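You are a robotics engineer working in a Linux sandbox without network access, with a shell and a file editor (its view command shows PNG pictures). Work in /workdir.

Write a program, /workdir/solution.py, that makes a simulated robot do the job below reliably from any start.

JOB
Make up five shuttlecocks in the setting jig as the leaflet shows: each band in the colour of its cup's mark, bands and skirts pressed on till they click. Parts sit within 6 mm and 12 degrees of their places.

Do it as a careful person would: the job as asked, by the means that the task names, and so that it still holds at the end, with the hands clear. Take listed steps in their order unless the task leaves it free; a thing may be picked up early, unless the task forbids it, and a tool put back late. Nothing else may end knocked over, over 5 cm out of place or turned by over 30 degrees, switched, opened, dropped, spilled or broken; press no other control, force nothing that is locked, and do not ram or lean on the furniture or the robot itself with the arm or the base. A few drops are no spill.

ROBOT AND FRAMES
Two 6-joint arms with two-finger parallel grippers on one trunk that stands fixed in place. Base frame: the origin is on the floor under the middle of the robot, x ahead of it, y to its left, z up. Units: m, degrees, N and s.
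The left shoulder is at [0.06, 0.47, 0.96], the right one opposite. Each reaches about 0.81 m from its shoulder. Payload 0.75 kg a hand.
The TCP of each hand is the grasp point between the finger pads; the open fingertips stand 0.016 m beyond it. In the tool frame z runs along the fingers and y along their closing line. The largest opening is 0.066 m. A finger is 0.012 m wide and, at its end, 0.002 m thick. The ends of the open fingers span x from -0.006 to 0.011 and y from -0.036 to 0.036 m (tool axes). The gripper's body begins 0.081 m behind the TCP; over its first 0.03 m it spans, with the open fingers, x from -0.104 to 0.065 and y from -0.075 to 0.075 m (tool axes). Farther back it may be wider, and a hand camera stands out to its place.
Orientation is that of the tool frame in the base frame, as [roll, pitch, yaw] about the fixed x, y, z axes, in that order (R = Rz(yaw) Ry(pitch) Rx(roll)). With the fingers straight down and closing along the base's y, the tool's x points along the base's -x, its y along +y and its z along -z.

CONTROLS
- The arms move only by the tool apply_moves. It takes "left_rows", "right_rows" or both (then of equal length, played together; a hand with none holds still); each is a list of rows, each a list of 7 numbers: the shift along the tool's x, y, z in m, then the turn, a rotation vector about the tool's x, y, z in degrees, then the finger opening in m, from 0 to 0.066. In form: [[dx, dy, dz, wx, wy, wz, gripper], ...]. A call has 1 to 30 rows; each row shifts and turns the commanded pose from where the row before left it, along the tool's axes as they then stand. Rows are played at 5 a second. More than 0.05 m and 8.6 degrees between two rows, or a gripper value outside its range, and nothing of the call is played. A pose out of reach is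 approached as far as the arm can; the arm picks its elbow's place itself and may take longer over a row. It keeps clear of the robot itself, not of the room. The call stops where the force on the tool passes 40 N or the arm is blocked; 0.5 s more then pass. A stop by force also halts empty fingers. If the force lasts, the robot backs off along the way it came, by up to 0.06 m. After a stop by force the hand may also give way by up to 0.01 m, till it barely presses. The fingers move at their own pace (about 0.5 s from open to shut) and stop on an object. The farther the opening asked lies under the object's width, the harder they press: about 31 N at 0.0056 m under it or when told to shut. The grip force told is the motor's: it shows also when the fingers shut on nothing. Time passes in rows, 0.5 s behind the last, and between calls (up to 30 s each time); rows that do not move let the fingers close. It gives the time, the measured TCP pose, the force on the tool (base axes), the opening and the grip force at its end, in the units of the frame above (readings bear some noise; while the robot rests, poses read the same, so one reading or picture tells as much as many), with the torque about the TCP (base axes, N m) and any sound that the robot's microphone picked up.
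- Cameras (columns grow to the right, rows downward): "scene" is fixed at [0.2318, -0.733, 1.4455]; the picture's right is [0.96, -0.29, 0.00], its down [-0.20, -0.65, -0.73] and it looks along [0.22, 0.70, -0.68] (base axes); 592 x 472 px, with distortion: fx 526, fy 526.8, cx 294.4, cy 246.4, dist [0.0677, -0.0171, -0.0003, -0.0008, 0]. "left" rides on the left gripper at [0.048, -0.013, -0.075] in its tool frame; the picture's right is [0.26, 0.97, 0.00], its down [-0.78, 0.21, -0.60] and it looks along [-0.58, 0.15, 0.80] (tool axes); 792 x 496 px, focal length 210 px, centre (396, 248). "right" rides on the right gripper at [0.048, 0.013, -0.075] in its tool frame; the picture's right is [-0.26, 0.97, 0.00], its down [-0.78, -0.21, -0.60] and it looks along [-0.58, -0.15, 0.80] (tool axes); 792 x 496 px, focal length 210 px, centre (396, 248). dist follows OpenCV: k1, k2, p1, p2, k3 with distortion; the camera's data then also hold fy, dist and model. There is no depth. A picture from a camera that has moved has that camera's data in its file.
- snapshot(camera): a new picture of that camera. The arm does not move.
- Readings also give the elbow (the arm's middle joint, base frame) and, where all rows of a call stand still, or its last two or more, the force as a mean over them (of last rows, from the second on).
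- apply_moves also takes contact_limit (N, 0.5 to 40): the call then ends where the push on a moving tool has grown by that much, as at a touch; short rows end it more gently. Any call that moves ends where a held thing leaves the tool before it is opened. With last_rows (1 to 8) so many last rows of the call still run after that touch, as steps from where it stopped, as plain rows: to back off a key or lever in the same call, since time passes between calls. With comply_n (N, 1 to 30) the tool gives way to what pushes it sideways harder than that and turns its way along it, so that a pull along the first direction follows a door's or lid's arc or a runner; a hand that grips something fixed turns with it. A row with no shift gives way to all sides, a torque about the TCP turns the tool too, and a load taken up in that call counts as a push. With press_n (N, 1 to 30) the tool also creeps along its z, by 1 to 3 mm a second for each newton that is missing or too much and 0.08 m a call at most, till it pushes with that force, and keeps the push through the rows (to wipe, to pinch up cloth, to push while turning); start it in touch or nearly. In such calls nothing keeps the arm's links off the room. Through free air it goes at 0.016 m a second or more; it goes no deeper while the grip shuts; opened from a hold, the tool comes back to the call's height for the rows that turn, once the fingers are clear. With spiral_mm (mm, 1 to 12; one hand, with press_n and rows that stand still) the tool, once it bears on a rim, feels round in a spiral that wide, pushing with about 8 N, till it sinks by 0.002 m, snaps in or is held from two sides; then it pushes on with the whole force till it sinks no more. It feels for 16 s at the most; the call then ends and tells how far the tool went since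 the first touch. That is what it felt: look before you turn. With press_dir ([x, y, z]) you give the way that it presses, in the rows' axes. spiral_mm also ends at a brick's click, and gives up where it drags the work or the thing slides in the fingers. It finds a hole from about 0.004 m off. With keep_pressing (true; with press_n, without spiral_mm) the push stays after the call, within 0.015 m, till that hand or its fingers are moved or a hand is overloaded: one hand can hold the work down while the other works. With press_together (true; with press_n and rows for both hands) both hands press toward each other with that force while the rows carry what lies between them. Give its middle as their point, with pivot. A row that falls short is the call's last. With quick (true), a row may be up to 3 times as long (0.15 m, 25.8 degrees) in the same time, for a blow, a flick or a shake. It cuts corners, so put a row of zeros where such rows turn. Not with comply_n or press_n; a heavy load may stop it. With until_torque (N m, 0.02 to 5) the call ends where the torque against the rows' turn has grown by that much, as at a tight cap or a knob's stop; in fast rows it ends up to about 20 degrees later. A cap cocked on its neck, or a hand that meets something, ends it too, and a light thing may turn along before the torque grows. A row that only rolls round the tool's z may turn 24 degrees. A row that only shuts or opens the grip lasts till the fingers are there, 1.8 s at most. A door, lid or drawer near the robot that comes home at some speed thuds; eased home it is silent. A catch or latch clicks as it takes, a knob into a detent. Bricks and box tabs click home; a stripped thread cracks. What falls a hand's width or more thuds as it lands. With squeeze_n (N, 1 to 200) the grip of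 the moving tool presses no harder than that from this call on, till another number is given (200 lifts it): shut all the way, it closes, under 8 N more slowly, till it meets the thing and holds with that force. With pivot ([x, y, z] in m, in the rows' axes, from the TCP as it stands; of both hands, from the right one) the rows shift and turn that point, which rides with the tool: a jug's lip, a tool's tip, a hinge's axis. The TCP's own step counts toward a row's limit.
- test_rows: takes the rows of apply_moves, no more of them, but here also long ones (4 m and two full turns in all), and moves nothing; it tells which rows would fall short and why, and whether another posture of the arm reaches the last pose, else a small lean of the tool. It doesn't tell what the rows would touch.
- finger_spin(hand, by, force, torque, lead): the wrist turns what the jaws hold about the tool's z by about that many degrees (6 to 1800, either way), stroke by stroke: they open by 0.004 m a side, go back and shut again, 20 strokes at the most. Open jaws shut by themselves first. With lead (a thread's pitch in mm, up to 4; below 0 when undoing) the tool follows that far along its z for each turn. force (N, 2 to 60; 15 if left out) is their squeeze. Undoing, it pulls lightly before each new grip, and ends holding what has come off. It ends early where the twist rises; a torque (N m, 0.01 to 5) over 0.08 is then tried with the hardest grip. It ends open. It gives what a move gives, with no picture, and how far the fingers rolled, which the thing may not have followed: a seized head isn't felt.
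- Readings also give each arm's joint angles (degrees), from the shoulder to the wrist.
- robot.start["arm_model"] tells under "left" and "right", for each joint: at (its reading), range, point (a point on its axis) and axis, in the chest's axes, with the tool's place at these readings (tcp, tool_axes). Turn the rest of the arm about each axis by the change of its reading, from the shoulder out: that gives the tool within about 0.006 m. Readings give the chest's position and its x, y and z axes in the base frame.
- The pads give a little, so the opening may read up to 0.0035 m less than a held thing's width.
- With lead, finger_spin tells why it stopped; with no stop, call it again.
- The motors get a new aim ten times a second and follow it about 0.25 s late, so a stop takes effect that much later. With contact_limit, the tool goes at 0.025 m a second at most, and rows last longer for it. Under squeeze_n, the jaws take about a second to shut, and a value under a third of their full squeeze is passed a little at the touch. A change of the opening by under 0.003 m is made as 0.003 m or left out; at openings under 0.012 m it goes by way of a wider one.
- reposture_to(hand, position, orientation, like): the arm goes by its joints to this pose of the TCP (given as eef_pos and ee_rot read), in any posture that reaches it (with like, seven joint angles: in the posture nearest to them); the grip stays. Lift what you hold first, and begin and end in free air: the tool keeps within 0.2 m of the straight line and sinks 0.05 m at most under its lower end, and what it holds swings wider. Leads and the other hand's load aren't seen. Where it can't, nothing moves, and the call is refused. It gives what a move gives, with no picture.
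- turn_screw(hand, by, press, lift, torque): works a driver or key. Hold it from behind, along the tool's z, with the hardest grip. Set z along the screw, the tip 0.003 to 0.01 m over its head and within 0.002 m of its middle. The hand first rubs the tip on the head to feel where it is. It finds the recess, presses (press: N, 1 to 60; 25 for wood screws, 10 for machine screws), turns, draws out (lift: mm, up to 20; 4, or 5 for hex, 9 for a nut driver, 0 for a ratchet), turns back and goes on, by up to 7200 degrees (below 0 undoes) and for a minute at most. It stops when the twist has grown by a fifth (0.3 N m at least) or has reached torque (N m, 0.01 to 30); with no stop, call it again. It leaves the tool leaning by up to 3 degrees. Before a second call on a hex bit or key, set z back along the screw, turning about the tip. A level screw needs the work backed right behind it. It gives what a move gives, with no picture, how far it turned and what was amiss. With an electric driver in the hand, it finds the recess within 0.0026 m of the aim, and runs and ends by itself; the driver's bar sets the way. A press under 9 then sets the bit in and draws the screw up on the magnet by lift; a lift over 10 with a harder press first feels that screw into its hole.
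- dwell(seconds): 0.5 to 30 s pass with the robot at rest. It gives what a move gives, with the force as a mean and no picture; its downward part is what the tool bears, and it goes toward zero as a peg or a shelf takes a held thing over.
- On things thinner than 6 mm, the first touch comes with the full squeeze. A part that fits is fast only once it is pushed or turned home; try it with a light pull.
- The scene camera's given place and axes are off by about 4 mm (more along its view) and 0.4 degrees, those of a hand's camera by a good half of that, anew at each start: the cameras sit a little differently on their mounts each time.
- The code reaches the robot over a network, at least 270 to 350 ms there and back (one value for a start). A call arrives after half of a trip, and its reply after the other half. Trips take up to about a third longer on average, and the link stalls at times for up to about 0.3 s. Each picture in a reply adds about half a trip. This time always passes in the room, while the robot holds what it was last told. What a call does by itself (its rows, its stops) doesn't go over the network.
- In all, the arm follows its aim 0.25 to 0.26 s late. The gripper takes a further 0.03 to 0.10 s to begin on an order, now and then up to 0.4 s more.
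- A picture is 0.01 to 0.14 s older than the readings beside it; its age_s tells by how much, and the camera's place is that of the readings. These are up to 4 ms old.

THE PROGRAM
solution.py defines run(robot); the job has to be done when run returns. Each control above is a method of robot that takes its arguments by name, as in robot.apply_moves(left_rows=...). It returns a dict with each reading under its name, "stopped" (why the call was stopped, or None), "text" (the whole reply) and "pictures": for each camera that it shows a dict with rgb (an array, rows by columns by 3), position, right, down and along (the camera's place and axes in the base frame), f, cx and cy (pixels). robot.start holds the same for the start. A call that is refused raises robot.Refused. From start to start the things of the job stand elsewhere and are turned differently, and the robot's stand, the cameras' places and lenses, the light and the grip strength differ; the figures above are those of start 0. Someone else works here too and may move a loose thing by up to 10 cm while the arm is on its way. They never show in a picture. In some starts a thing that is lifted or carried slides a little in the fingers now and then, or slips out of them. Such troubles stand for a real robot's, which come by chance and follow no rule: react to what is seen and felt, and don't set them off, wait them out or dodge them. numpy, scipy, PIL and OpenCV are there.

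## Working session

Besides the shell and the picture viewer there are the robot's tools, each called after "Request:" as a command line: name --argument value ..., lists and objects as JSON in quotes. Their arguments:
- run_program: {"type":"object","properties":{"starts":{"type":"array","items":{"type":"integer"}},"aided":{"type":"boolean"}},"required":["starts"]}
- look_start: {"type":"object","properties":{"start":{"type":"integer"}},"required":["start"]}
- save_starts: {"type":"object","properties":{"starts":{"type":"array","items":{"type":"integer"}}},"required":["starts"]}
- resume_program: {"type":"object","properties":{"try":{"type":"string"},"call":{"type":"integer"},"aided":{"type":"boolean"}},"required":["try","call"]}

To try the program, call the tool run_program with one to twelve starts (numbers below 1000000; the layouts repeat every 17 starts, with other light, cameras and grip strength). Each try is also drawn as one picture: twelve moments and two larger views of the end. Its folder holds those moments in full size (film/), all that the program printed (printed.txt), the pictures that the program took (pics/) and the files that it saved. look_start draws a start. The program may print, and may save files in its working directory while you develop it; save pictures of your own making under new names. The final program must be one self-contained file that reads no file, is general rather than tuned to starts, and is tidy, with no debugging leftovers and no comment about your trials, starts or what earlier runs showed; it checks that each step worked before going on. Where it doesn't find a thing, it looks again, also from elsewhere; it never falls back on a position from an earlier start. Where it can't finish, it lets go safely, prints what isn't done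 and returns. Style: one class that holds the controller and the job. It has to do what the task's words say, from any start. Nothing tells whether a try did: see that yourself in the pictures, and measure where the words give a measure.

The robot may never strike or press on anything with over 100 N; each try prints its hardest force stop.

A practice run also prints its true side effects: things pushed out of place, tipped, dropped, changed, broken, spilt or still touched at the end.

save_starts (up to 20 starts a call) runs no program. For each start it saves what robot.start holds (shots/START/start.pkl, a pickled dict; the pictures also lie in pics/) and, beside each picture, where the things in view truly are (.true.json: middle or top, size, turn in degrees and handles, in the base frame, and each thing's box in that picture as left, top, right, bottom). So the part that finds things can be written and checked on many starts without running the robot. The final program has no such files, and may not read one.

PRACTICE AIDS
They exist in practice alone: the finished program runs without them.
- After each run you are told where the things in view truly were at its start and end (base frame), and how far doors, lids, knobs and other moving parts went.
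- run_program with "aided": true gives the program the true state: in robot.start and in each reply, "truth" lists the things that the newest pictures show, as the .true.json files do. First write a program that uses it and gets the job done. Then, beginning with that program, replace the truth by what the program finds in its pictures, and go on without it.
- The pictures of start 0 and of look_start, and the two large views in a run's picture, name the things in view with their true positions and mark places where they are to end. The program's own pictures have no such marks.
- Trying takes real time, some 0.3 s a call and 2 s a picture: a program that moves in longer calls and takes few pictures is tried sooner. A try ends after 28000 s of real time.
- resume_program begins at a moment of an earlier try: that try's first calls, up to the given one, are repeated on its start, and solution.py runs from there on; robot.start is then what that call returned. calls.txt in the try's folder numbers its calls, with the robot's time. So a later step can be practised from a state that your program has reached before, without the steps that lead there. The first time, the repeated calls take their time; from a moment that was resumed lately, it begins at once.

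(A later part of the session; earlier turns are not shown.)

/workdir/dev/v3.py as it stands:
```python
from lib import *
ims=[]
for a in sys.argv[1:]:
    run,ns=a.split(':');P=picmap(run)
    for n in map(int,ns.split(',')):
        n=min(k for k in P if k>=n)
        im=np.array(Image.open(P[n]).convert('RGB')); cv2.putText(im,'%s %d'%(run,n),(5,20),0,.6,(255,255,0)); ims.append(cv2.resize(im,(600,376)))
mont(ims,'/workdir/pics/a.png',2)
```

```bash
cd /workdir; cat src/e_core.py src/h_work.py
```

```text
# ---------------------------------------------------------------- the controller and the job

# What lies between an arm's readings and its true pose: joint offsets, sag, slack, and nudges of its base and tool.
OFFSETS, SAG, SLACK, BASE, TOOL = (slice(first, first + 6) for first in range(0, 30, 6))
ARM_DOUBT = spread(np.array([1.5, 1, 1, 3.5, 2.5, 2, 0, .4, .5, .3, .4, 0, .05, .08, .08, .2, .25, .1]) * DEG,
                   [12, 12, 6, .4 * DEG, .4 * DEG, DEG, 1, 1, 1, .2 * DEG, .2 * DEG, 0])
# How far a joint's command has to lead it, by: nothing, the weight on it, the way it moves, that way times the weight.
LEAD = np.array([(0, 0, .15, 0), (0, -.82, .33, .36), (0, -.75, .48, 0),
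                 (0, -.3, .13, 0), (0, -.1, .22, 0), (0, 0, .17, 0)]) * DEG
LEAD_SIGMA = np.array([(.03, 0, .05, 0), (.2, .2, .15, .15), (.2, .25, .15, .15),
                       (.08, .2, .06, 0), (.08, .15, .08, .05), (.05, 0, .08, 0)]) * DEG
# A joint that has less than this to go counts as standing still.
STILL = np.array([.03, .03, .04, .1, .07, .3]) * DEG
# The joints' torque, in N mm, for each radian by which the command leads them.
STIFFNESS = np.array([40, 265, 220, 120, 120, 50]) * 1000.
# Pushes in newtons: the most for setting a part down, the least that counts as hard, and the most for a click.
LIGHT, HARD, FIRM = 3, 9, {'band': 27, 'skirt': 33}
# How far a pressing tool may be drawn aside, and how close the bare fingertips have to land in one try after the other.
ASIDE = 3.5
LANDINGS = {'band': (1, 1, 1.1, 1.3), 'skirt': (ASIDE,)}
# Squeezes in newtons: the one with which the fingers meet a part, and the one that sets them no limit.
GENTLE, UNLIMITED = 6, 200
# How far under a part's width the fingers are sent for a full squeeze, and how far a band sinks as it clicks.
BITE, CLICK = 7, 1.5
# How much of its outline has to be found for a part to count as seen: anywhere, where it was put, or where it was.
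SURE, LIKELY, FAINT = .4, .3, .2
# How far a held part may have shifted and turned along the tool's axes: a little, hardly, by rolling, or by sliding.
SLIPS = [((1, .3, 2), (1.2, 2, 1)), ((.55, .16, 1.1), (.65, 1.1, .55)),
         ((1.5, 1, 3), (9, 3, 1)), ((5, 1.5, 10), (6, 10, 5))]
# Where a part is tried, one after the other, until it goes in: along the finger pads and across them.
NUDGES = [(-.3, 0), (-.3, 0), (-1.7, 0), (1.1, 0), (-.3, 1.4), (-.3, -1.4)]
# The effort after which a step is given up: a move counts 1, a setback 3, a vain press 6 and finding no way 15.
PATIENCE = 70
# The spots that a survey looks at, and the hand's height for each.
SURVEY = [(20, 380, 200), (170, 370, 200), (150, 170, 240), (0, 185, 130), (0, 75, 130),
          (0, -105, 120), (0, -230, 120), (170, -70, 240), (230, -330, 240), (20, -380, 200)]


def lead_terms(joints, way):
    weight = weight_on(joints)
    return np.stack([np.ones_like(weight), weight, way, way * abs(weight)], -1)


def new_arm(side, name):
    """All that is known about an arm. After a move that is cut short, both are adrift until commanded anew."""
    return SimpleNamespace(
        name=name, side=side, joints=None, width=OPEN, command=None, opening=OPEN, trim=np.zeros(3),
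        errors=np.zeros(30), doubt=ARM_DOUBT, lead=LEAD.copy(), lead_doubt=np.array([*map(spread, LEAD_SIGMA)]),
        camera=HAND_CAMERA[name], table=None, view=None, load=None, grasp=None, held=None, parked=False, adrift=False)


class ShuttleJob:
    """Guides the arms by the hands' cameras, keeps track of the parts and works through the leaflet."""

    def __init__(self, robot):
        self.robot = robot
        self.arms = [new_arm(side, name) for side, name in enumerate(SHOULDER)]
        self.station = pose((0, 0, TABLE_HEIGHT))
        self.ground = station_heights()
        self.leaflet = None
        self.marks = []
        self.parts = []
        self.failures = []
        self.effort = Counter()
        self.tumbled = set()
        self.refused = None
        self.clicked = False
        self.clicks = 0
        self.note(robot.start)
        for arm in self.arms:
            arm.command = forward(arm.joints)

    # ------------------------------------------------------------ where the hands truly are

    def note(self, reply):
        """Takes over a reply. A pop undoes a click, and what is known of an arm's slack fades as it moves."""
        for sound in re.findall('snap|click|pop', ''.join(re.findall('heard:.*', reply['text']))):
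            self.clicked = sound != 'pop'
            self.clicks += 1 if self.clicked else -1
        for arm in self.arms:
            axes = Rotation.from_euler('xyz', reply[arm.name + '_ee_rot'], degrees=True).as_matrix()
            joints = backward(pose(np.array(reply[arm.name + '_eef_pos']) * 1000 - SHOULDER[arm.name], axes))
            if arm.joints is not None:
                kept = np.ones(30)
                kept[SLACK] = np.exp(-length(joints - arm.joints) / (60 * DEG))
                arm.errors = arm.errors * kept
                arm.doubt = arm.doubt * np.outer(kept, kept) + ARM_DOUBT * (1 - kept ** 2)
            arm.joints, arm.width = joints, reply[arm.name + '_width'] * 1000
        return reply

    def base(self, arm, errors):
        return inverse(self.station) @ pose(SHOULDER[arm.name]) @ nudge(errors[BASE])

    def tool(self, arm, joints=None, errors=None):
        """The tool's true pose in the station, by default for the present readings."""
        joints, errors = arm.joints if joints is None else joints, arm.errors if errors is None else errors
        links = joints + errors[OFFSETS] + errors[SLACK] + errors[SAG] * weight_on(joints)
        return self.base(arm, errors) @ forward(links) @ nudge(errors[TOOL])

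    def joints_for(self, arm, tool):
        """The readings at which the tool truly has a pose."""
        errors = arm.errors
        links = backward(inverse(self.base(arm, errors)) @ tool @ inverse(nudge(errors[TOOL])))
        joints = links - errors[OFFSETS] - errors[SLACK]
        return joints - errors[SAG] * weight_on(joints)

    def reaches(self, arm, tool):
        joints = self.joints_for(arm, tool)
        return (np.clip(joints, *STOPS) == joints).all()

    def snapshot(self, arm):
        """A view from a hand's camera, with the fingers marked as covering it."""
        view = develop(self.robot.snapshot(camera=arm.name)['pictures'][arm.name], arm.table)
        arm.table, view.pose = view.table, self.tool(arm) @ arm.camera
        return covered(view, [apply(self.tool(arm), hull) for hull in hand_hulls(arm.width)])

    def scene(self):
        picture = self.robot.snapshot(camera='scene')['pictures']['scene']
        view = develop(picture)
        axes = np.transpose([picture[axis] for axis in ('right', 'down', 'along')])
        view.pose = inverse(self.station) @ pose(np.array(picture['position']) * 1000, axes)
        return view

    def look(self, arm):
        """Takes a picture and learns from the station's edges in it where the hand truly is."""
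        view, tool = self.snapshot(arm), self.tool(arm)
        effect = np.array([between(np.eye(4), inverse(self.tool(arm, errors=arm.errors + 1e-4 * change)) @ tool)
                           for change in np.eye(30)]).T / 1e-4
        doubt = effect @ arm.doubt @ effect.T + spread([.15] * 3, [.07 * DEG] * 3)
        if arm.load:
            arm.load.pose = tool @ arm.held
        bare = covered(view, [body(part)[::5] for part in self.parts])
        match = fit([(bare, inverse(arm.camera))], doubt, station_outline(tool))
        view.placed = match.hits >= 40 and match.quality > .2
        if view.placed:
            gain = arm.doubt @ effect.T @ inverse(doubt)
            arm.doubt = arm.doubt - gain @ (doubt - match.doubt) @ gain.T
            arm.errors = arm.errors + gain @ match.step
            view.pose = self.tool(arm) @ arm.camera
        arm.view = view
        return view

    def calibrate_camera(self, arm):
        """Finds how the camera sits on the hand from the open fingers in its picture."""
        view = develop(self.robot.snapshot(camera=arm.name)['pictures'][arm.name])
        frame = inverse(HAND_CAMERA[arm.name])
        match = fit([(view, frame)], spread([2.5] * 3, [.2 * DEG] * 3), finger_outline(arm.width))
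        if match.quality > .5:
            arm.camera = inverse(frame @ nudge(match.step))
        return match.quality > .5

    # ------------------------------------------------------------ moving

    def reposture(self, arm, command):
        """Goes to a commanded pose through free air; afterwards the arm's command is known for certain."""
        position = (command[:3, 3] + SHOULDER[arm.name]) / 1000
        angles = Rotation.from_matrix(command[:3, :3]).as_euler('xyz', degrees=True)
        with suppress(self.robot.Refused):
            self.note(self.robot.reposture_to(hand=arm.name, position=position.tolist(), orientation=angles.tolist()))
            arm.command, arm.adrift = command, False

    def play(self, arm, commands, **options):
        """Sends commanded poses as rows; tells whether all of them were played."""
        rows = []
        for command in commands:
            step = between(np.eye(4), inverse(arm.command) @ command)
            for pieces in range(int(max(length(step[:3]) / 48, length(step[3:]) / (8.4 * DEG))) + 1, 0, -1):
                step = between(np.eye(4), inverse(arm.command) @ command) / pieces
                shift, degrees = step[:3].round(1), (step[3:] / DEG).round(2)
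                rows.append([*(shift / 1000).tolist(), *degrees.tolist(), arm.opening / 1000])
                arm.command = arm.command @ nudge(np.r_[shift, degrees * DEG])
        for first in range(0, len(rows), 30):
            reply = self.note(self.robot.apply_moves(**{arm.name + '_rows': rows[first:first + 30]}, **options))
            if reply['stopped'] or 'approached as far' in reply['text']:
                for each in self.arms:
                    each.command, each.adrift = forward(each.joints), True
                return False
        return True

    def aim_for(self, arm, joints, way):
        """The commanded joints that bring the true ones to a place as they move this way."""
        return np.clip(joints + (lead_terms(joints, way) * arm.lead).sum(-1), *STOPS)

    def learn_lead(self, arm, way, moved):
        """Refines the friction and droop of the joints that have just moved through free air."""
        terms, lead = lead_terms(arm.joints, way), backward(arm.command) - arm.joints
        for joint in np.flatnonzero(moved):
            doubt = arm.lead_doubt[joint] + spread(LEAD_SIGMA[joint] * .06)
            scatter = terms[joint] @ doubt @ terms[joint] + (.12 * DEG) ** 2
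            surprise = np.clip(lead[joint] - terms[joint] @ arm.lead[joint], -2 * scatter ** .5, 2 * scatter ** .5)
            gain = doubt @ terms[joint] / scatter
            arm.lead[joint] += gain * surprise
            arm.lead_doubt[joint] = doubt - np.outer(gain, gain) * scatter

    def ramp(self, arm, aim, stride):
        """Commands that lead evenly from the present one to these commanded joints."""
        count = int(length(between(arm.command, forward(aim))[:3]) / stride) + 1
        return list(forward(np.linspace(backward(arm.command), aim, count + 1)[1:]))

    def line(self, arm, start, goal):
        """The joints along a straight line between two true poses."""
        steps = np.linspace(0, 1, 12)[:, None] * between(start, goal)
        tools = pose(start[:3, 3] + steps[:, :3], Rotation.from_rotvec(steps[:, 3:]).as_matrix() @ start[:3, :3])
        return np.clip(self.joints_for(arm, tools), *STOPS)

    def follow(self, arm, legs, pace):
        """Moves through free air along lines of joints, slowly near their ends and by pace mm a row between."""
        path, ways, arm.trim = [], [], np.zeros(3)
        for leg in legs:
            shifts, turns = length(np.diff(forward(leg)[:, :3, 3], axis=0)), abs(np.diff(leg, axis=0)).max(1)
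            walked, stops = np.r_[0, np.cumsum(np.maximum(shifts, 220 * turns) + 1e-6)], [0]
            first, last = 1 if leg is legs[0] else 6, .5 if leg is legs[-1] else 5
            while stops[-1] < walked[-1]:
                stops.append(stops[-1] + min(pace, first + stops[-1], last + (walked[-1] - stops[-1]) / 2))
            path += list(np.transpose([np.interp(stops[1:], walked, joint) for joint in leg.T]))
            change = leg[-1] - leg[0]
            ways += [np.sign(change) * (abs(change) > STILL)] * (len(stops) - 1)
        commands = list(forward(self.aim_for(arm, np.array(path), np.array(ways))))
        wind_up = self.ramp(arm, self.aim_for(arm, arm.joints, ways[0] * (0, .7, .6, 0, .3, 0)), 2.5)
        done = self.play(arm, wind_up + commands + commands[-1:])
        if done and not arm.adrift:
            self.learn_lead(arm, ways[-1], abs(change) > .5 * DEG)
        return done

    def move(self, arm, goal, pace=4.):
        return self.follow(arm, [self.line(arm, self.tool(arm), goal)], pace)

    def travel(self, arm, goal):
        """Rises as far as it takes to clear all things, swings across by the joints and comes straight down."""
        start, heights = self.tool(arm), widened(self.heights(arm.load), 14)
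        shape = hand_shape(max(arm.width, arm.opening))
        if arm.load:
            shape = np.r_[shape, apply(arm.held, KINDS[arm.load.kind].shape[::3])]
        for level in range(0, 450, 8):
            high = [lifted(end, max(level - end[2, 3], 0)) for end in (start, goal)]
            across = np.linspace(*np.clip(self.joints_for(arm, np.array(high)), *STOPS), 40)
            if gap(heights, apply(self.tool(arm, across), shape)).min() > 12:
                break
        rise = [self.line(arm, start, high[0])] if level > start[2, 3] else []
        fall = [self.line(arm, high[1], goal)] if level > goal[2, 3] else []
        return self.follow(arm, rise + [across] + fall, 30)

    def push_step(self, arm, goal, push=0.):
        """A small step toward a true pose, with so many newtons downward on top of it.

        In a hard push shoulder and elbow both lean downward: set against each other, they would read as a great force.
        """
        start, joints = self.tool(arm), self.joints_for(arm, pose(arm.trim * (push < HARD)) @ goal)
        way = np.sign(joints - arm.joints) * (abs(joints - arm.joints) > 2 * STILL)
        if push >= HARD:
            way[1:3] = 1, .5
        lever = (forward(joints + 1e-4 * np.eye(6)) - forward(joints))[:, 2, 3] / 1e-4
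        commands = self.ramp(arm, self.aim_for(arm, joints - push * lever / STIFFNESS, way), 1.5)
        done = self.play(arm, commands + 2 * commands[-1:])
        if apart(start, self.tool(arm)) < .3:
            arm.trim = np.clip(arm.trim + between(self.tool(arm), goal)[:3] * (.6, .6, 0), -1.2, 1.2)
        return done

    def descend(self, arm, goal, gate, within):
        """Comes down to gate mm above a pose in small steps, each of which also works off the sideways error."""
        for _ in range(7):
            tool = self.tool(arm)
            above = tool[2, 3] - goal[2, 3]
            if above < gate + 1.2 and apart(tool, goal) < within:
                break
            if not self.push_step(arm, lifted(goal, np.clip(above - .3, gate - .7, max(gate, above - 2.5)))):
                return False
        return True

    def grip(self, arm, opening, **options):
        arm.opening = min(opening, OPEN)
        return self.play(arm, [arm.command] * 2, **options)

    def shut(self, arm, kind):
        """Shuts the fingers on a part.

        They would strike hard on a cork or a band that can't give way. So they meet these gently, and are then sent no
        farther than it takes to squeeze, which keeps them from snapping shut if the part slips out.
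        """
        if kind not in ('cork', 'band'):
            return self.grip(arm, 0)
        met = self.grip(arm, 0, squeeze_n=GENTLE)
        return self.grip(arm, max(arm.width - BITE, 0), squeeze_n=UNLIMITED) and met

    def lookout(self, arm, bearing, reach, height, tilt):
        """A pose from the shoulder, facing inward by a bearing, in which the hand's camera overlooks the table."""
        heading = about_z(-np.sign(SHOULDER[arm.name][1]) * bearing)
        place = heading @ (reach, 0, TABLE_HEIGHT + height - SHOULDER[arm.name][2])
        return pose(place, heading @ about_y(np.pi - tilt))

    def park(self, arm):
        """Takes an arm out of the other one's way, high and clear of the work."""
        command = self.lookout(arm, 12 * DEG, 330, 230, 10 * DEG)
        if not any(self.travel(arm, self.tool(arm, backward(command))) for _ in range(2)):
            raise RuntimeError(f'the {arm.name} arm is blocked')
        self.reposture(arm, command)
        arm.parked = True

    def use(self, arm):
        """Leaves the table to one arm."""
        for other in self.arms:
            if other is not arm and not other.parked:
                self.park(other)
        if arm.parked and arm.adrift:
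            self.reposture(arm, arm.command)
        arm.parked = False

    # ------------------------------------------------------------ picking up, putting down and pressing

    def undisturbed(self, arm):
        """Whether the loose cones round the hand still stand where they are believed to."""
        near = [cone for cone in self.loose('cone') if cone is not arm.load and apart(cone.pose, self.tool(arm)) < 170]
        matches = [self.recheck([arm.view], copy(cone)) for cone in near]
        return not any(match.shown > 30 and match.quality < FAINT for match in matches)

    def rise(self, arm, height):
        """Lifts the hand straight up, and makes sure of its command if a move has been cut short."""
        done = self.move(arm, lifted(self.tool(arm), height + 30 * arm.adrift), 4)
        if arm.adrift:
            self.reposture(arm, forward(arm.joints))
        return done

    def holds(self, arm):
        return arm.load is not None and arm.width > max(arm.opening + 2, .4 * arm.grasp.width)

    def pick(self, arm, part, grasp, tool):
        """Takes a part up; on the way down it checks twice that the part is still there."""
        self.use(arm)
        arm.opening = grasp.opening
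        tips = apply(tool, hand_shape(arm.opening))[:, 2].min()
        gate = max(body(part)[:, 2].max() - tips, 4) + 2
        aside = grasp.aside * (tool @ grasp.held)[:3, 0] * (tilt_of(part.pose) < 35 * DEG)
        for step, height in ((self.travel, max(88 - tips, gate + 16)), (self.move, gate + 3)):
            if not step(arm, pose(aside + height * UP) @ tool):
                return False
            before = part.pose
            match = self.recheck([self.look(arm)], part)
            tool = carried_along(tool, before, part.pose)
            if not (match.quality > FAINT and self.reaches(arm, tool) and self.undisturbed(arm)):
                return False
        arm.view = None
        if aside.any():
            ready = self.move(arm, pose(aside + 4 * UP) @ tool, 3) and self.descend(arm, pose(aside) @ tool, 2, 1)
        else:
            ready = self.descend(arm, tool, gate + 2, .7 if arm.opening == OPEN else 2)
        just_above, too_high = lifted(tool, 1.5 if aside.any() else 2.5), 1.5 if part.kind == 'band' else np.inf
        for _ in range(5):
            ready = ready and self.move(arm, just_above, 2) and self.descend(arm, tool, .2, .7)
            if -2.2 < self.tool(arm)[2, 3] - tool[2, 3] < too_high and apart(self.tool(arm), tool) < 2:
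                break
        if not (ready and self.shut(arm, part.kind) and -6 < arm.width - grasp.width < 3.5):
            return False
        part.pose = tool @ grasp.held @ pose(grasp.ride * max(grasp.width - arm.width, 0) * UP)
        arm.load, arm.held, arm.grasp = part, inverse(self.tool(arm)) @ part.pose, grasp
        arm.held[1, 3] -= apply(arm.held, grasp.height * UP)[1]
        return self.rise(arm, 10) and self.holds(arm)

    def check_load(self, arm):
        """Looks how the part sits in the fingers and tells how far it has risen.

        Its place along the pads shows well; the rest is taken over only if it has clearly slid, and not past the tips.
        """
        view, part, before = self.look(arm), arm.load, arm.held
        shift, degrees = KINDS[part.kind].blur
        sight, outline = (view, inverse(arm.camera) @ arm.held), part_outline(part.kind, part.colour)
        matches = [fit([sight], wobble(arm.grasp.height, arm.held[:3, :3].T, *slip), outline) for slip in SLIPS]
        near, far = (max(pair, key=lambda match: match.hits) for pair in (matches[:2], matches[2:]))
        match = far if far.hits > 1.3 * near.hits and far.quality > LIKELY else near
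        slid = length(match.step[:3]) > shift or length(match.step[3:5]) > degrees * DEG
        held = arm.held @ (nudge(match.step) if slid else pose((match.step[0], 0, 0)))
        past_tips = apply(held, arm.grasp.height * UP)[2] - FINGERTIPS[2]
        if match.quality > FAINT and past_tips < KINDS[part.kind].height / 10:
            arm.held = held
        return (self.tool(arm) @ (arm.held - before))[2, 3]

    def press(self, arm, goal, gate, most, within=ASIDE):
        """Feeds the tool down to a pose, pushing harder wherever it sticks; tells how far above that pose it ends.

        It pushes only lightly where it sticks high up or hasn't landed within so many mm of the pose's upright line.
        """
        going = self.move(arm, lifted(goal, gate + 4), 3) and self.descend(arm, goal, gate, .6)
        push, above = 0, self.tool(arm)[2, 3] - goal[2, 3]
        while going and push <= (most if above < gate / 2 else LIGHT) and above > -gate / 2 and not self.clicked:
            going = self.push_step(arm, lifted(goal, above - 1.4), push)
            if not going or apart(self.tool(arm), goal) > (within if LIGHT <= push < HARD else ASIDE):
                break
            sunk = above - (self.tool(arm)[2, 3] - goal[2, 3])
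            above -= sunk
            if sunk < .6:
                push += min(push + 1, 3)
            elif sunk > 2.2 and push <= LIGHT:
                push = 0
        if going and most > LIGHT:
            self.push_step(arm, self.tool(arm))
        return above

    def put(self, arm, place, cup=None):
        """Sets the held part down at a pose and tells whether it stays there; a band is pressed on at once."""
        part, entry, self.clicked = arm.load, KINDS[arm.load.kind].entry, False
        snug = part.kind != 'cone' and any(apart(place, seat) < 2 for seat in self.seats(part.kind))
        planned, firmly = place @ inverse(arm.held), part.kind == 'band' and cup is not None
        if not (self.travel(arm, lifted(planned, entry + 14)) and self.holds(arm)):
            return False
        for attempt, offset in enumerate(NUDGES):
            self.check_load(arm)
            goal = place @ pose((*offset, 0)) @ inverse(arm.held)
            if tilt_of(inverse(planned) @ goal) > 18 * DEG or not self.reaches(arm, goal):
                return False
            above = self.press(arm, goal, entry + 1, FIRM['band'] if firmly else LIGHT)
            if part.kind == 'skirt':
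                above += self.check_load(arm)
            if self.clicked or above < (2.1 + .3 * attempt if snug else 8) or not self.holds(arm):
                break
            self.rise(arm, max(entry + 8 - above, 4))
        else:
            return False
        certain = firmly and (self.clicked or self.holds(arm))
        self.release(arm)
        part.pose = place
        if self.clicked and place[2, 3] > KINDS['cork'].height:
            part.cup = int(length(CUPS - place[:2, 3]).argmin())
        return certain or self.recheck([self.look(arm)], part).quality > LIKELY

    def release(self, arm):
        """Opens the fingers and lifts them off whatever is between them."""
        if arm.opening < max(arm.width - 2, 8):
            self.grip(arm, arm.width + 12)
        tall, arm.load = arm.load and arm.load.kind == 'skirt', None
        self.rise(arm, 34 if tall else 20)

    def let_go(self, arm):
        """Sets whatever a hand still holds down on a free place, and lifts the open hand clear."""
        if self.holds(arm):
            kind, heights, grasp = arm.load.kind, self.heights(arm.load), copy(arm.grasp)
            maps, grasp.held = with_margins(heights), arm.held
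            ways = [self.prices([grasp], place, maps) + (tilt_of(place),) for place in self.free_places(kind, True)]
            ways = [(price[arm.side, 0] + 3 * tilt, tools[arm.side, 0] @ grasp.held) for price, tools, tilt in ways]
            for price, place in sorted(ways, key=lambda way: way[0])[:3]:
                if np.isfinite(price) and self.holds(arm) and self.rise(arm, 10):
                    self.put(arm, place)
        if self.holds(arm):
            clearance = gap(heights, apply(self.tool(arm) @ arm.held, KINDS[kind].shape))
            self.press(arm, lifted(self.tool(arm), -clearance), 8, 1)
        if arm.load:
            arm.view = None
        self.release(arm)

    def press_home(self, part, cup):
        """Presses a band or skirt that sits on its cork; tells whether it has clicked."""
        maps = with_margins(self.heights(part, *(other for other in self.parts if other.cup == cup)))
        price, tools = self.prices(PRESSES[part.kind], in_jig(part.kind, cup), maps, RESERVE)
        side, way = np.unravel_index((price + [[.5 * arm.parked] for arm in self.arms]).argmin(), price.shape)
        arm, tool, gate, self.clicked = self.arms[side], tools[side, way], 16 if part.kind == 'skirt' else 7, False
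        if np.isinf(price[side, way]):
            return False
        self.use(arm)
        arm.opening = PRESSES[part.kind][way].opening
        if self.travel(arm, lifted(tool, gate + 16)) and arm.width < arm.opening + 4:
            self.look(arm)
            for within in LANDINGS[part.kind]:
                if not (self.clicked or arm.adrift):
                    self.press(arm, tool, gate, FIRM[part.kind], within)
            self.grip(arm, PRESSES[part.kind][way].width + 9)
        self.rise(arm, gate + 20)
        arm.view = None
        if not self.clicked:
            self.failures.append(tool)
        return self.clicked

    # ------------------------------------------------------------ the job

    def carry_out(self, leg):
        """Does one leg and tells whether it worked; if not, what is still held goes back or to a free place."""
        arm, part = leg.arm, leg.part
        picked = self.pick(arm, part, leg.grasp, leg.tool)
        if picked and leg.cup is None:
            self.refused = None
        if picked and self.put(arm, leg.place, leg.cup):
            return True
        if arm.load is None or self.holds(arm):
            self.failures.append(leg.place @ inverse(leg.grasp.held) if picked else leg.tool)
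        self.let_go(arm)
        return False

    def advance(self, kind, cup):
        """Does the next thing that a step of the leaflet calls for; tells whether it worked, or None if there is none.

        A band that doesn't click is taken up and put on anew; one that has tumbled is then also turned over.
        """
        for arm in self.arms:
            arm.view = None
        parts = [part for part in self.loose() if (part.kind, part.colour) == self.wanted(kind, cup)]
        part = next((part for part in parts if sits(part, in_jig(kind, cup))), None)
        if part:
            if kind not in PRESSES or self.press_home(part, cup):
                part.pose, part.cup = in_jig(kind, cup), cup
                return True
            self.effort[kind, cup] += 6
            if kind != 'band':
                return False
            if self.refused == cup and part.colour in self.tumbled:
                part.pose = upended(kind, in_jig(kind, cup))
            self.refused = cup
        leg = parts and self.next_leg(parts, cup)
        if leg and leg.part is part:
            leg.tool = lifted(leg.tool, CLICK)
        return self.carry_out(leg) if leg else None

    def unfinished(self):
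        done = [(part.kind, part.cup) for part in self.parts]
        return [step for step in STEPS if step not in done]

    def work(self):
        """Always works at the leaflet's first open step; after a setback the table is looked over anew."""
        self.survey(self.find_bearings())
        while self.unfinished():
            kind, cup = step = self.unfinished()[0]
            if self.effort[step] > PATIENCE:
                raise RuntimeError(f'no {kind} could be fitted in cup {cup + 1}')
            worked = self.advance(kind, cup)
            self.effort[step] += 15 if worked is None else 1 if worked else 3
            if worked and not self.unfinished():
                worked = self.inspect([self.look_at(spot, 170) for spot in CUPS[::-2]])
            if not worked:
                self.survey([arm.view for arm in self.arms if arm.view])

    def finish(self):
        """Empties the hands, takes them clear of the work and tells what is left to do."""
        for arm in self.arms:
            try:
                if arm.load:
                    self.let_go(arm)
                if not arm.parked:
                    self.park(arm)
            except (RuntimeError, self.robot.Refused) as error:
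                print(f'The {arm.name} arm could not be parked: {error}')
        left = [f'the {kind} of cup {cup + 1}' for kind, cup in self.unfinished()]
        if self.clicks < sum(part.kind in PRESSES and part.cup is not None for part in self.parts):
            left.append('a band or skirt that was heard to pop off again')
        print(f'Not done: {", ".join(left)}.' if left else 'All five shuttlecocks are made up.')
```

```bash
cd /workdir; awk '{printf "%s:%s:%s ", $1,int($2),substr($4,1,1)} END{print ""}' runs/042_start312/calls.txt | fold -w 4000 | cut -c1-4000 | sed -n 1,3p; ls runs/042_start312/pics | head -8; grep -n "def picmap" -A14 dev/lib.py
```

```text
1:2:r 2:4:r 3:4:s 4:5:s 5:5:s 6:6:s 7:6:s 8:7:s 9:8:s 10:13:a 11:14:r 12:19:a 13:20:r 14:20:s 15:25:a 16:25:s 17:29:a 18:29:s 19:34:a 20:34:s 21:39:a 22:40:s 23:46:a 24:47:r 25:53:a 26:53:s 27:58:a 28:58:s 29:62:a 30:62:s 31:67:a 32:67:s 33:72:a 34:73:s 35:77:a 36:77:s 37:111:a 38:112:r 39:117:a 40:118:s 41:123:a 42:123:s 43:125:a 44:128:a 45:129:a 46:131:a 47:133:a 48:135:a 49:137:a 50:142:a 51:143:s 52:146:a 53:147:a 54:149:a 55:151:a 56:153:a 57:155:a 58:157:a 59:158:a 60:160:a 61:162:a 62:164:a 63:165:a 64:167:a 65:169:a 66:170:a 67:172:a 68:176:a 69:177:s 70:184:a 71:185:r 72:189:a 73:190:s 74:195:a 75:195:s 76:198:a 77:200:a 78:201:a 79:204:a 80:209:a 81:209:s 82:212:a 83:215:a 84:217:a 85:219:a 86:221:a 87:223:a 88:224:a 89:226:a 90:228:a 91:230:a 92:232:a 93:234:a 94:236:a 95:238:a 96:242:a 97:242:s 98:249:a 99:250:r 100:256:a 101:256:s 102:263:a 103:263:s 104:265:a 105:268:a 106:271:a 107:273:a 108:274:a 109:276:a 110:281:a 111:281:s 112:284:a 113:286:a 114:287:a 115:289:a 116:291:a 117:293:a 118:294:a 119:296:a 120:298:a 121:299:a 122:301:a 123:304:a 124:306:a 125:308:a 126:310:a 127:316:a 128:318:a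 129:322:a 130:328:a 131:328:s 132:331:a 133:331:s 134:334:a 135:336:a 136:339:a 137:341:a 138:343:a 139:345:a 140:347:a 141:354:a 142:354:s 143:358:a 144:360:a 145:362:a 146:365:a 147:366:a 148:368:a 149:370:a 150:371:a 151:373:a 152:373:s 153:375:a 154:380:a 155:380:s 156:384:a 157:384:s 158:387:a 159:389:a 160:391:a 161:394:a 162:395:a 163:397:a 164:399:a 165:401:a 166:404:a 167:406:a 168:408:a 169:409:a 170:411:a 171:414:a 172:416:a 173:418:a 174:420:a 175:426:a 176:428:a 177:432:a 178:440:a 179:441:r 180:447:a 181:447:s 182:450:a 183:451:s 184:454:a 185:456:a 186:459:a 187:466:a 188:466:s 189:469:a 190:471:a 191:473:a 192:475:a 193:477:a 194:479:a 195:482:a 196:485:a 197:488:a 198:490:a 199:491:a 200:493:a 201:495:a 202:499:a 203:499:s 204:505:a 205:505:s 206:510:a 207:510:s 208:513:a 209:515:a 210:518:a 211:521:a 212:523:a 213:525:a 214:527:a 215:530:a 216:534:a 217:534:s 218:537:a 219:539:a 220:543:a 221:545:a 222:548:a 223:551:a 224:554:a 225:556:a 226:557:a 227:559:a 228:561:a 229:563:a 230:565:a 231:567:a 232:569:a 233:572:a 234:573:a 235:575:a 236:576:a 237:581:a 238:581:s 239:586:a 240:587:s 241:592:a 242:592:s 243:595:a 244:597:a 245:599:a 246:601:a 247:603:a 248:606:a 249:608:a 250:609:a 251:612:a 252:616:a 253:617:s 254:619:a 255:622:a 256:626:a 257:631:a 258:634:a 259:636:a 260:638:a 261:641:a 262:644:a 263:647:a 264:649:a 265:650:a 266:652:a 267:654:a 268:656:a 269:658:a 270:661:a 271:662:a 272:664:a 273:669:a 274:669:s 275:674:a 276:674:s 277:680:a 278:680:s 279:683:a 280:685:a 281:687:a 282:689:a 283:690:a 284:692:a 285:694:a 286:697:a 287:701:a 288:701:s 289:705:a 290:707:a 291:709:a 292:710:a 293:714:a 294:716:a 295:718:a 296:720:a 297:722:a 298:724:a 299:726:a 300:728:a 301:731:a 302:733:a 303:734:a 304:736:a 305:738:a 306:739:a 307:741:a 308:743:a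 309:744:a 310:749:a 311:749:s 312:754:a 313:755:s 314:760:a 315:760:s 316:763:a 317:765:a 318:768:a 319:769:a 320:773:a 321:779:a 322:780:s 323:783:a 324:785:a 325:787:a 326:789:a 327:791:a 328:793:a 329:795:a 330:797:a 331:798:a 332:800:a 333:802:a 334:804:a 335:806:a 336:808:a 337:809:a 338:811:a 339:812:a 340:817:a 341:817:s 342:822:a 343:822:s 344:828:a 345:828:s 346:831:a 347:832:a 348:835:a 349:837:a 350:838:a 351:841:a 352:846:a 353:846:s 354:849:a 355:851:a 356:853:a 357:855:a 358:858:a 359:860:a 360:861:a 361:864:a 362:865:s 363:869:a 364:871:a 365:875:a 366:876:a 367:879:a 368:881:a 369:884:a 370:887:a 371:889:a 372:890:a 373:893:a 374:895:a 375:900:a 376:901:a 377:905:a 378:912:a 379:912:s 380:917:a 381:918:s 382:920:a 383:922:a 384:924:a 385:925:a 386:928:a 387:935:a 388:936:a 389:936:s 390:939:a 391:941:a 392:943:a 393:946:a 394:948:a 395:950:a 396:953:a 397:955:a 398:957:a 399:960:a 400:962:a 401:964:a 402:966:a 403:969:a 404:974:a 405:975:a 406:979:a 407:984:a 408:984:s 409:990:a 410:990:s 411:993:a 412:994:a 413:997:a 414:998:a 415:1000:a 41
6:1005:a 417:1005:s 418:1008:a 419:1010:a 420:1012:a 421:1014:a 422:1016:a 423:1018:a 424:1020:a 425:1022:a 426:1024:a 427:1026:a 428:1028:a 429:1031:a 430:1033:a 431:1039:a 432:1040:a 433:1043:a 434:1048:a 435:1048:s 436:1054:a 437:1054:s 438:1057:a 439:1059:a 440:1061:a 441:1062:a 442:1065:a 443:1069:a 444:1069:s 445:1072:a 446:1074:a 447:1077:a 448:1079:a 449:1081:a 450:1083:a 451:1084:a 452:1086:a 453:1089:a 454:1091:a 455:1092:a 456:1094:a 457:1096:a 458:1098:a 459:1099:a 460:1101:a 461:1103:a 462:1105:a 463:1112:a 464:1113:a 465:1117:a 466:1119:a 467:1119:s 468:1123:a 469:1124:a 470:1126:a 471:1128:a 472:1129:a 473:1131:a 474:1133:a 475:1135:a 476:1136:a 477:1138:a 478:1141:a 479:1144:a 480:1148:a 481:1150:a 482:1152:a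 483:1155:a 484:1156:a 485:1159:a 486:1161:a 487:1164:a 488:1165:a 489:1167:a 490:1170:a 491:1173:a 492:1177:a 493:1179:a 494:1180:a 495:1183:a 496:1185:a 497:1186:a 498:1188:a 499:1189:a 500:1195:a 501:1196:r 502:1201:a 503:1201:s 504:1205:a 505:1210:a 506:1211:r 507:1211:s 508:1212:r 509:1217:a 510:1217:s 511:1221:a 512:1221:s 513:1226:a 514:1226:s 515:1231:a 516:1231:s 517:1238:a 518:1239:r 519:1244:a 520:1245:s 521:1249:a 522:1250:s 523:1254:a 524:1254:s 525:1259:a 526:1259:s 527:1264:a 528:1264:s 529:1269:a 530:1269:s 531:1305:a 532:1305:s 533:1311:a 534:1312:s 535:1318:a 536:1318:s 537:1325:a 538:1326:r 539:1332:a 540:1332:s 541:1339:a 542:1339:s 543:1345:a 544:1346:s 545:1382:a 546:1383:r 547:1389:a 548:1389:s 549:1396:a 550:1396:s 551:1403:a 552:1403:s 553:1410:a 554:1412:a 555:1413:s 556:1419:a 557:1420:s 558:1425:a 559:1426:s 560:1433:a 561:1435:a 562:1436:s 563:1442:a 564:1442:s 565:1449:a 566:1449:s 567:1456:a 568:1459:a 569:1460:r 570:1467:a 571:1469:a 572:1470:s 573:1476:a 574:1477:s 575:1484:a 576:1484:s 577:1491:a 578:1496:a 579:1496:s 580:1503:a 581:1503:s 582:1510:a 583:1510:s 584:1546:a 585:1547:r 586:1554:a 587:1554:s 588:1559:a 589:1560:s 590:1563:a 591:1567:a 592:1569:a 593:1571:a 594:1573:a 595:1575:a 596:1577:a 597:1579:a 598:1581:a 599:1583:a 600:1590:a 601:1592:a 602:1593:s 603:1595:a 604:1598:a 605:1599:a 606:1601:a 607:1602:a 608:1605:a 609:1606:a 610:1608:a 611:1610:a 612:1612:a 613:1614:a 614:1615:a 615:1617:a 616:1619:a 617:1621:a 618:1624:a 619:1625:s 620:1628:a 621:1634:a 622:1635:r 623:1635:s 624:1640:a 625:1640:s 626:1644:a 627:1644:s 628:1649:a 629:1649:s 630:1654:a 631:1655:s 632:1661:a 633:1662:r 634:1668:a 635:1668:s 636:1673:a 637:1673:s 638:1677:a 639:1677:s 640:1682:a 641:1682:s 642:1687:a 643:1687:s 644:1692:a 645:1692:s 646:1728:a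 647:1728:s 648:1735:a 649:1735:s 650:1741:a 651:1742:s 652:1749:a 653:1752:a 654:1753:r 655:1759:a 656:1759:s 657:1765:a 658:1766:s 659:1772:a 660:1772:s 661:1808:a 662:1810:r 663:1815:a 664:1816:s 665:1822:a 666:1823:s 667:1829:a 668:1829:s 669:1836:a 670:1839:a 671:1839:s 672:1846:a 673:1846:s 674:1852:a 675:1852:s 676:1859:a 677:1862:a 678:1862:s 679:1868:a 680:1868:s 681:1875:a 682:1875:s 683:1883:a 684:1886:a 685:1887:r 686:1893:a 687:1896:a 688:1896:s 689:1903:a 690:1903:s 691:1910:a 692:1910:s 693:1918:a 694:1922:a 695:1923:s 696:1929:a 697:1930:s 698:1936:a 699:1936:s 700:1972:a 701:1973:r 702:1979:a 703:1979:s 704:1984:a 705:1985:s 706:1987:a 707:1988:a 708:1990:a 709:1992:a 710:1994:a 711:1996:a 712:1998:a 713:2000:a 714:2002:a 715:2005:a 716:2010:a 717:2010:s 718:2013:a 719:2015:a 720:2016:a 721:2018:a 722:2019:a 723:2021:a 724:2024:a 725:2025:a 726:2028:a 727:2030:a 728:2032:a 729:2034:a 730:2035:a 731:2037:a 732:2038:a 733:2041:a 734:2042:a 735:2044:a 736:2048:a 737:2048:s 738:2053:a 739:2054:r 740:2054:s 741:2059:a 742:2059:s 743:2063:a 744:2063:s 745:2068:a 746:2068:s 747:2074:a 748:2074:s 749:2080:a 750:2081:r 751:2087:a 752:2087:s 753:2092:a 754:2092:s 755:2097:a 756:2097:s 757:2101:a 758:2102:s 759:2107:a 760:2107:s 761:2111:a 762:2111:s 763:2135:a 764:2136:r 765:2142:a 766:2143:s 767:2149:a 768:2149:s 769:2156:a 770:2156:s 771:2192:a 772:2193:r 773:2199:a 774:2199:s 775:2206:a 776:2206:s 777:2212:a 778:2213:s 779:2220:
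a 780:2222:a 781:2222:s 782:2229:a 783:2229:s 784:2235:a 785:2235:s 786:2243:a 787:2245:a 788:2245:s 789:2251:a 790:2252:s 791:2258:a 792:2259:s 793:2266:a 794:2269:a 795:2270:r 796:2277:a 797:2279:a 798:2279:s 799:2286:a 800:2286:s 801:2293:a 802:2294:s 803:2301:a 804:2305:a 805:2305:s 806:2311:a 807:2311:s 808:2317:a 809:2317:s 810:2354:a 811:2357:a 812:2357:s 813:2363:a 814:2363:s 815:2370:a 816:2370:s 817:2406:a 818:2407:r 819:2408:s 820:2412:a 821:2412:s 822:2416:a 823:2417:s 824:2421:a 825:2422:s 826:2426:a 827:2427:s 828:2433:a 829:2434:r 830:2440:a 831:2440:s 832:2445:a 833:2445:s 834:2450:a 835:2450:s 836:2454:a 837:2455:s 838:2460:a 839:2460:s 840:2464:a 841:2464:s 842:2487:a 843:2488:r 844:2494:a 845:2494:s 846:2500:a 847:2501:s 848:2507:a 849:2507:s 850:2543:a 851:2545:r 852:2550:a 853:2551:s 854:2557:a 855:2557:s 856:2564:a 857:2564:s 858:2571:a 859:2573:a 860:2574:s 861:2580:a 862:2581:s 863:2587:a 864:2587:s 865:2594:a 866:2597:a 867:2597:s 868:2603:a 869:2604:s 870:2610:a 871:2610:s 872:2618:a 873:2621:a 874:2622:r 875:2628:a 876:2631:a 877:2631:s 878:2638:a 879:2638:s 880:2645:a 881:2645:s 882:2652:a 883:2656:a 884:2656:s 885:2662:a 886:2662:s 887:2669:a 888:2669:s 889:2706:a 890:2708:a 891:2709:s 892:2715:a 893:2715:s 894:2721:a 895:2722:s 896:2758:a 897:2759:r 898:2759:s 899:2764:a 900:2764:s 901:2768:a 902:2768:s 903:2773:a 904:2773:s 905:2778:a 906:2778:s 907:2784:a 908:2785:r 909:2791:a 910:2791:s 911:2796:a 912:2796:s 913:2800:a 914:2801:s 915:2805:a 916:2806:s 917:2811:a 918:2811:s 919:2815:a 920:2815:s 921:2833:a 922:2834:r 923:2840:a 924:2840:s 925:2847:a 926:2847:s 927:2853:a 928:2854:s 929:2890:a 930:2891:r 931:2897:a 932:2897:s 933:2904:a 934:2904:s 935:2910:a 936:2911:s 937:2918:a 938:2920:a 939:2920:s 940:2927:a 941:2927:s 942:2933:a 943:2933:s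 944:2941:a 945:2943:a 946:2943:s 947:2949:a 948:2950:s 949:2956:a 950:2956:s 951:2963:a 952:2966:a 953:2967:r 954:2974:a 955:2976:a 956:2977:s 957:2983:a 958:2984:s 959:2991:a 960:2991:s 961:2998:a 962:3002:a 963:3002:s 964:3008:a 965:3008:s 966:3014:a 967:3014:s 968:3051:a 969:3054:a 970:3054:s 971:3060:a 972:3061:s 973:3067:a 974:3067:s 975:3104:a 976:3105:r 977:3105:s 978:3109:a 979:3110:s 980:3113:a 981:3114:s 982:3118:a 983:3119:s 984:3124:a 985:3124:s 986:3130:a 987:3131:r 988:3137:a 989:3137:s 990:3142:a 991:3142:s 992:3146:a 993:3147:s 994:3151:a 995:3151:s 996:3156:a 997:3156:s 998:3160:a 999:3161:s 1000:3195:a 1001:3196:r 1002:3202:a 1003:3205:a 1004:3205:s 1005:3211:a 1006:3212:s 1007:3217:a 1008:3218:s 1009:3225:a 1010:3227:a 1011:3227:s 1012:3234:a 1013:3234:s 1014:3241:a 1015:3241:s 1016:3277:a 1017:3278:r 1018:3284:a 1019:3284:s 1020:3291:a 1021:3291:s 1022:3297:a 1023:3298:s 1024:3305:a 1025:3307:a 1026:3307:s 1027:3314:a 1028:3314:s 1029:3320:a 1030:3321:s 1031:3328:a 1032:3330:a 1033:3331:s 1034:3337:a 1035:3337:s 1036:3344:a 1037:3344:s 1038:3351:a 1039:3354:a 1040:3355:r 1041:3362:a 1042:3364:a 1043:3364:s 1044:3371:a 1045:3371:s 1046:3378:a 1047:3379:s 1048:3386:a 1049:3389:a 1050:3390:s 1051:3396:a 1052:3396:s 1053:3402:a 1054:3402:s 1055:3439:a 1056:3441:a 1057:3442:s 1058:3448:a 1059:3449:s 1060:3455:a 1061:3455:s 1062:3491:a 1063:3492:r 1064:3493:s 1065:3497:a 1066:3498:s 1067:3501:a 1068:3502:s 1069:3507:a 1070:3507:s 1071:3512:a 1072:3512:s 1073:3519:a 1074:3520:r 1075:3525:a 1076:3526:s 1077:3530:a 1078:3531:s 1079:3535:a 1080:3535:s 1081:3540:a 1082:3540:s 1083:3545:a 1084:3545:s 1085:3549:a 1086:3550:s 1087:3584:a 1088:3585:r 1089:3590:a 1090:3591:s 1091:3597:a 1092:3598:s 1093:3604:a 1094:3604:s 1095:3640:a 1096:3641:r 1097:3647:a 1098:3648:s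 1099:3654:a 1100:3654:s 1101:3661:a 1102:3661:s 1103:3668:a 1104:3670:a 1105:3671:s 1106:3677:a 1107:3678:s 1108:3684:a 1109:3684:s 1110:3691:a 1111:3694:a 1112:3694:s 1113:3700:a 1114:3700:s 1115:3707:a 1116:3707:s 1117:3715:a 1118:3718:a 1119:3719:r 1120:3726:a 1121:3728:a 1122:3728:s 1123:3735:a 1124:3735:s 1125:3742:a 1126:3742:s 1127:3750:a 1128:3753:a 1129:3754:s 1130:3759:a 1131:3
000_left.json
000_left.png
000_right.json
000_right.png
000_scene.json
000_scene.png
003_left.json
003_left.png
9:def picmap(run):
10-    ns=[int(x.split()[0]) for x in open(f'/workdir/runs/{run}/calls.txt') if 'snapshot' in x]
11-    fs=sorted((f for f in glob.glob(f'/workdir/runs/{run}/pics/*.png') if not os.path.basename(f).startswith('000')),key=lambda f:int(os.path.basename(f).split('_')[0]))
12-    return dict(zip(ns,fs))
13-def raw(l):
14-    f=glob.glob(f"/workdir/runs/{l['run']}/p{l['n']:04d}.*") or [picmap(l['run'])[l['n']]]
15-    return np.array(Image.open(f[0]).convert('RGB'))
16-def getview(l):
17-    rgb=raw(l)
18-    v=develop(dict(l.get('pic') or dict(f=209.6,cx=396,cy=248),rgb=rgb),(lambda t:(complex(*t[:2]),t[2]) if t and len(t)==3 else t)(l.get('table'))); v.pose=l['pose']; v.raw=rgb; v.n=l['n']
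19-    if l['kind']=='scene':
20-        m=fit([(v,np.eye(4))],spread([4,4,7],[.5*DEG]*3),station_outline(v.pose)); v.pose=v.pose@inverse(nudge(m.step)); v.raw=v.rgb.astype(np.uint8); return v
21-    T=v.pose@inverse(l['camera'])
22-    return covered(v,[apply(T,h) for h in hand_hulls(l['width'])])
23-def side_view(v,xy,zr=(-5,35),hw=22,res=.1):
```

```bash
cd /workdir/dev; export OMP_NUM_THREADS=1; PYTHONPATH=. python v3.py 042_start312:435,437,444,467,503,507,554,587
```

```text
Traceback (most recent call last):
  File "/workdir/dev/v3.py", line 1, in <module>
    from lib import *
  File "/workdir/dev/lib.py", line 2, in <module>
    _src=''.join(open(f).read() for f in sorted(glob.glob('/workdir/src/[a-y]_*.py')));open('/tmp/all.py','w').write(_src);exec(compile(_src,'/tmp/all.py','exec'))
                                                                                                                           ~~~~^^^^^^^^^^^^^^^^^^^^^^^^^^^^^^^^^^^^
  File "/tmp/all.py", line 12, in <module>
    import cv2
ModuleNotFoundError: No module named 'cv2'
```

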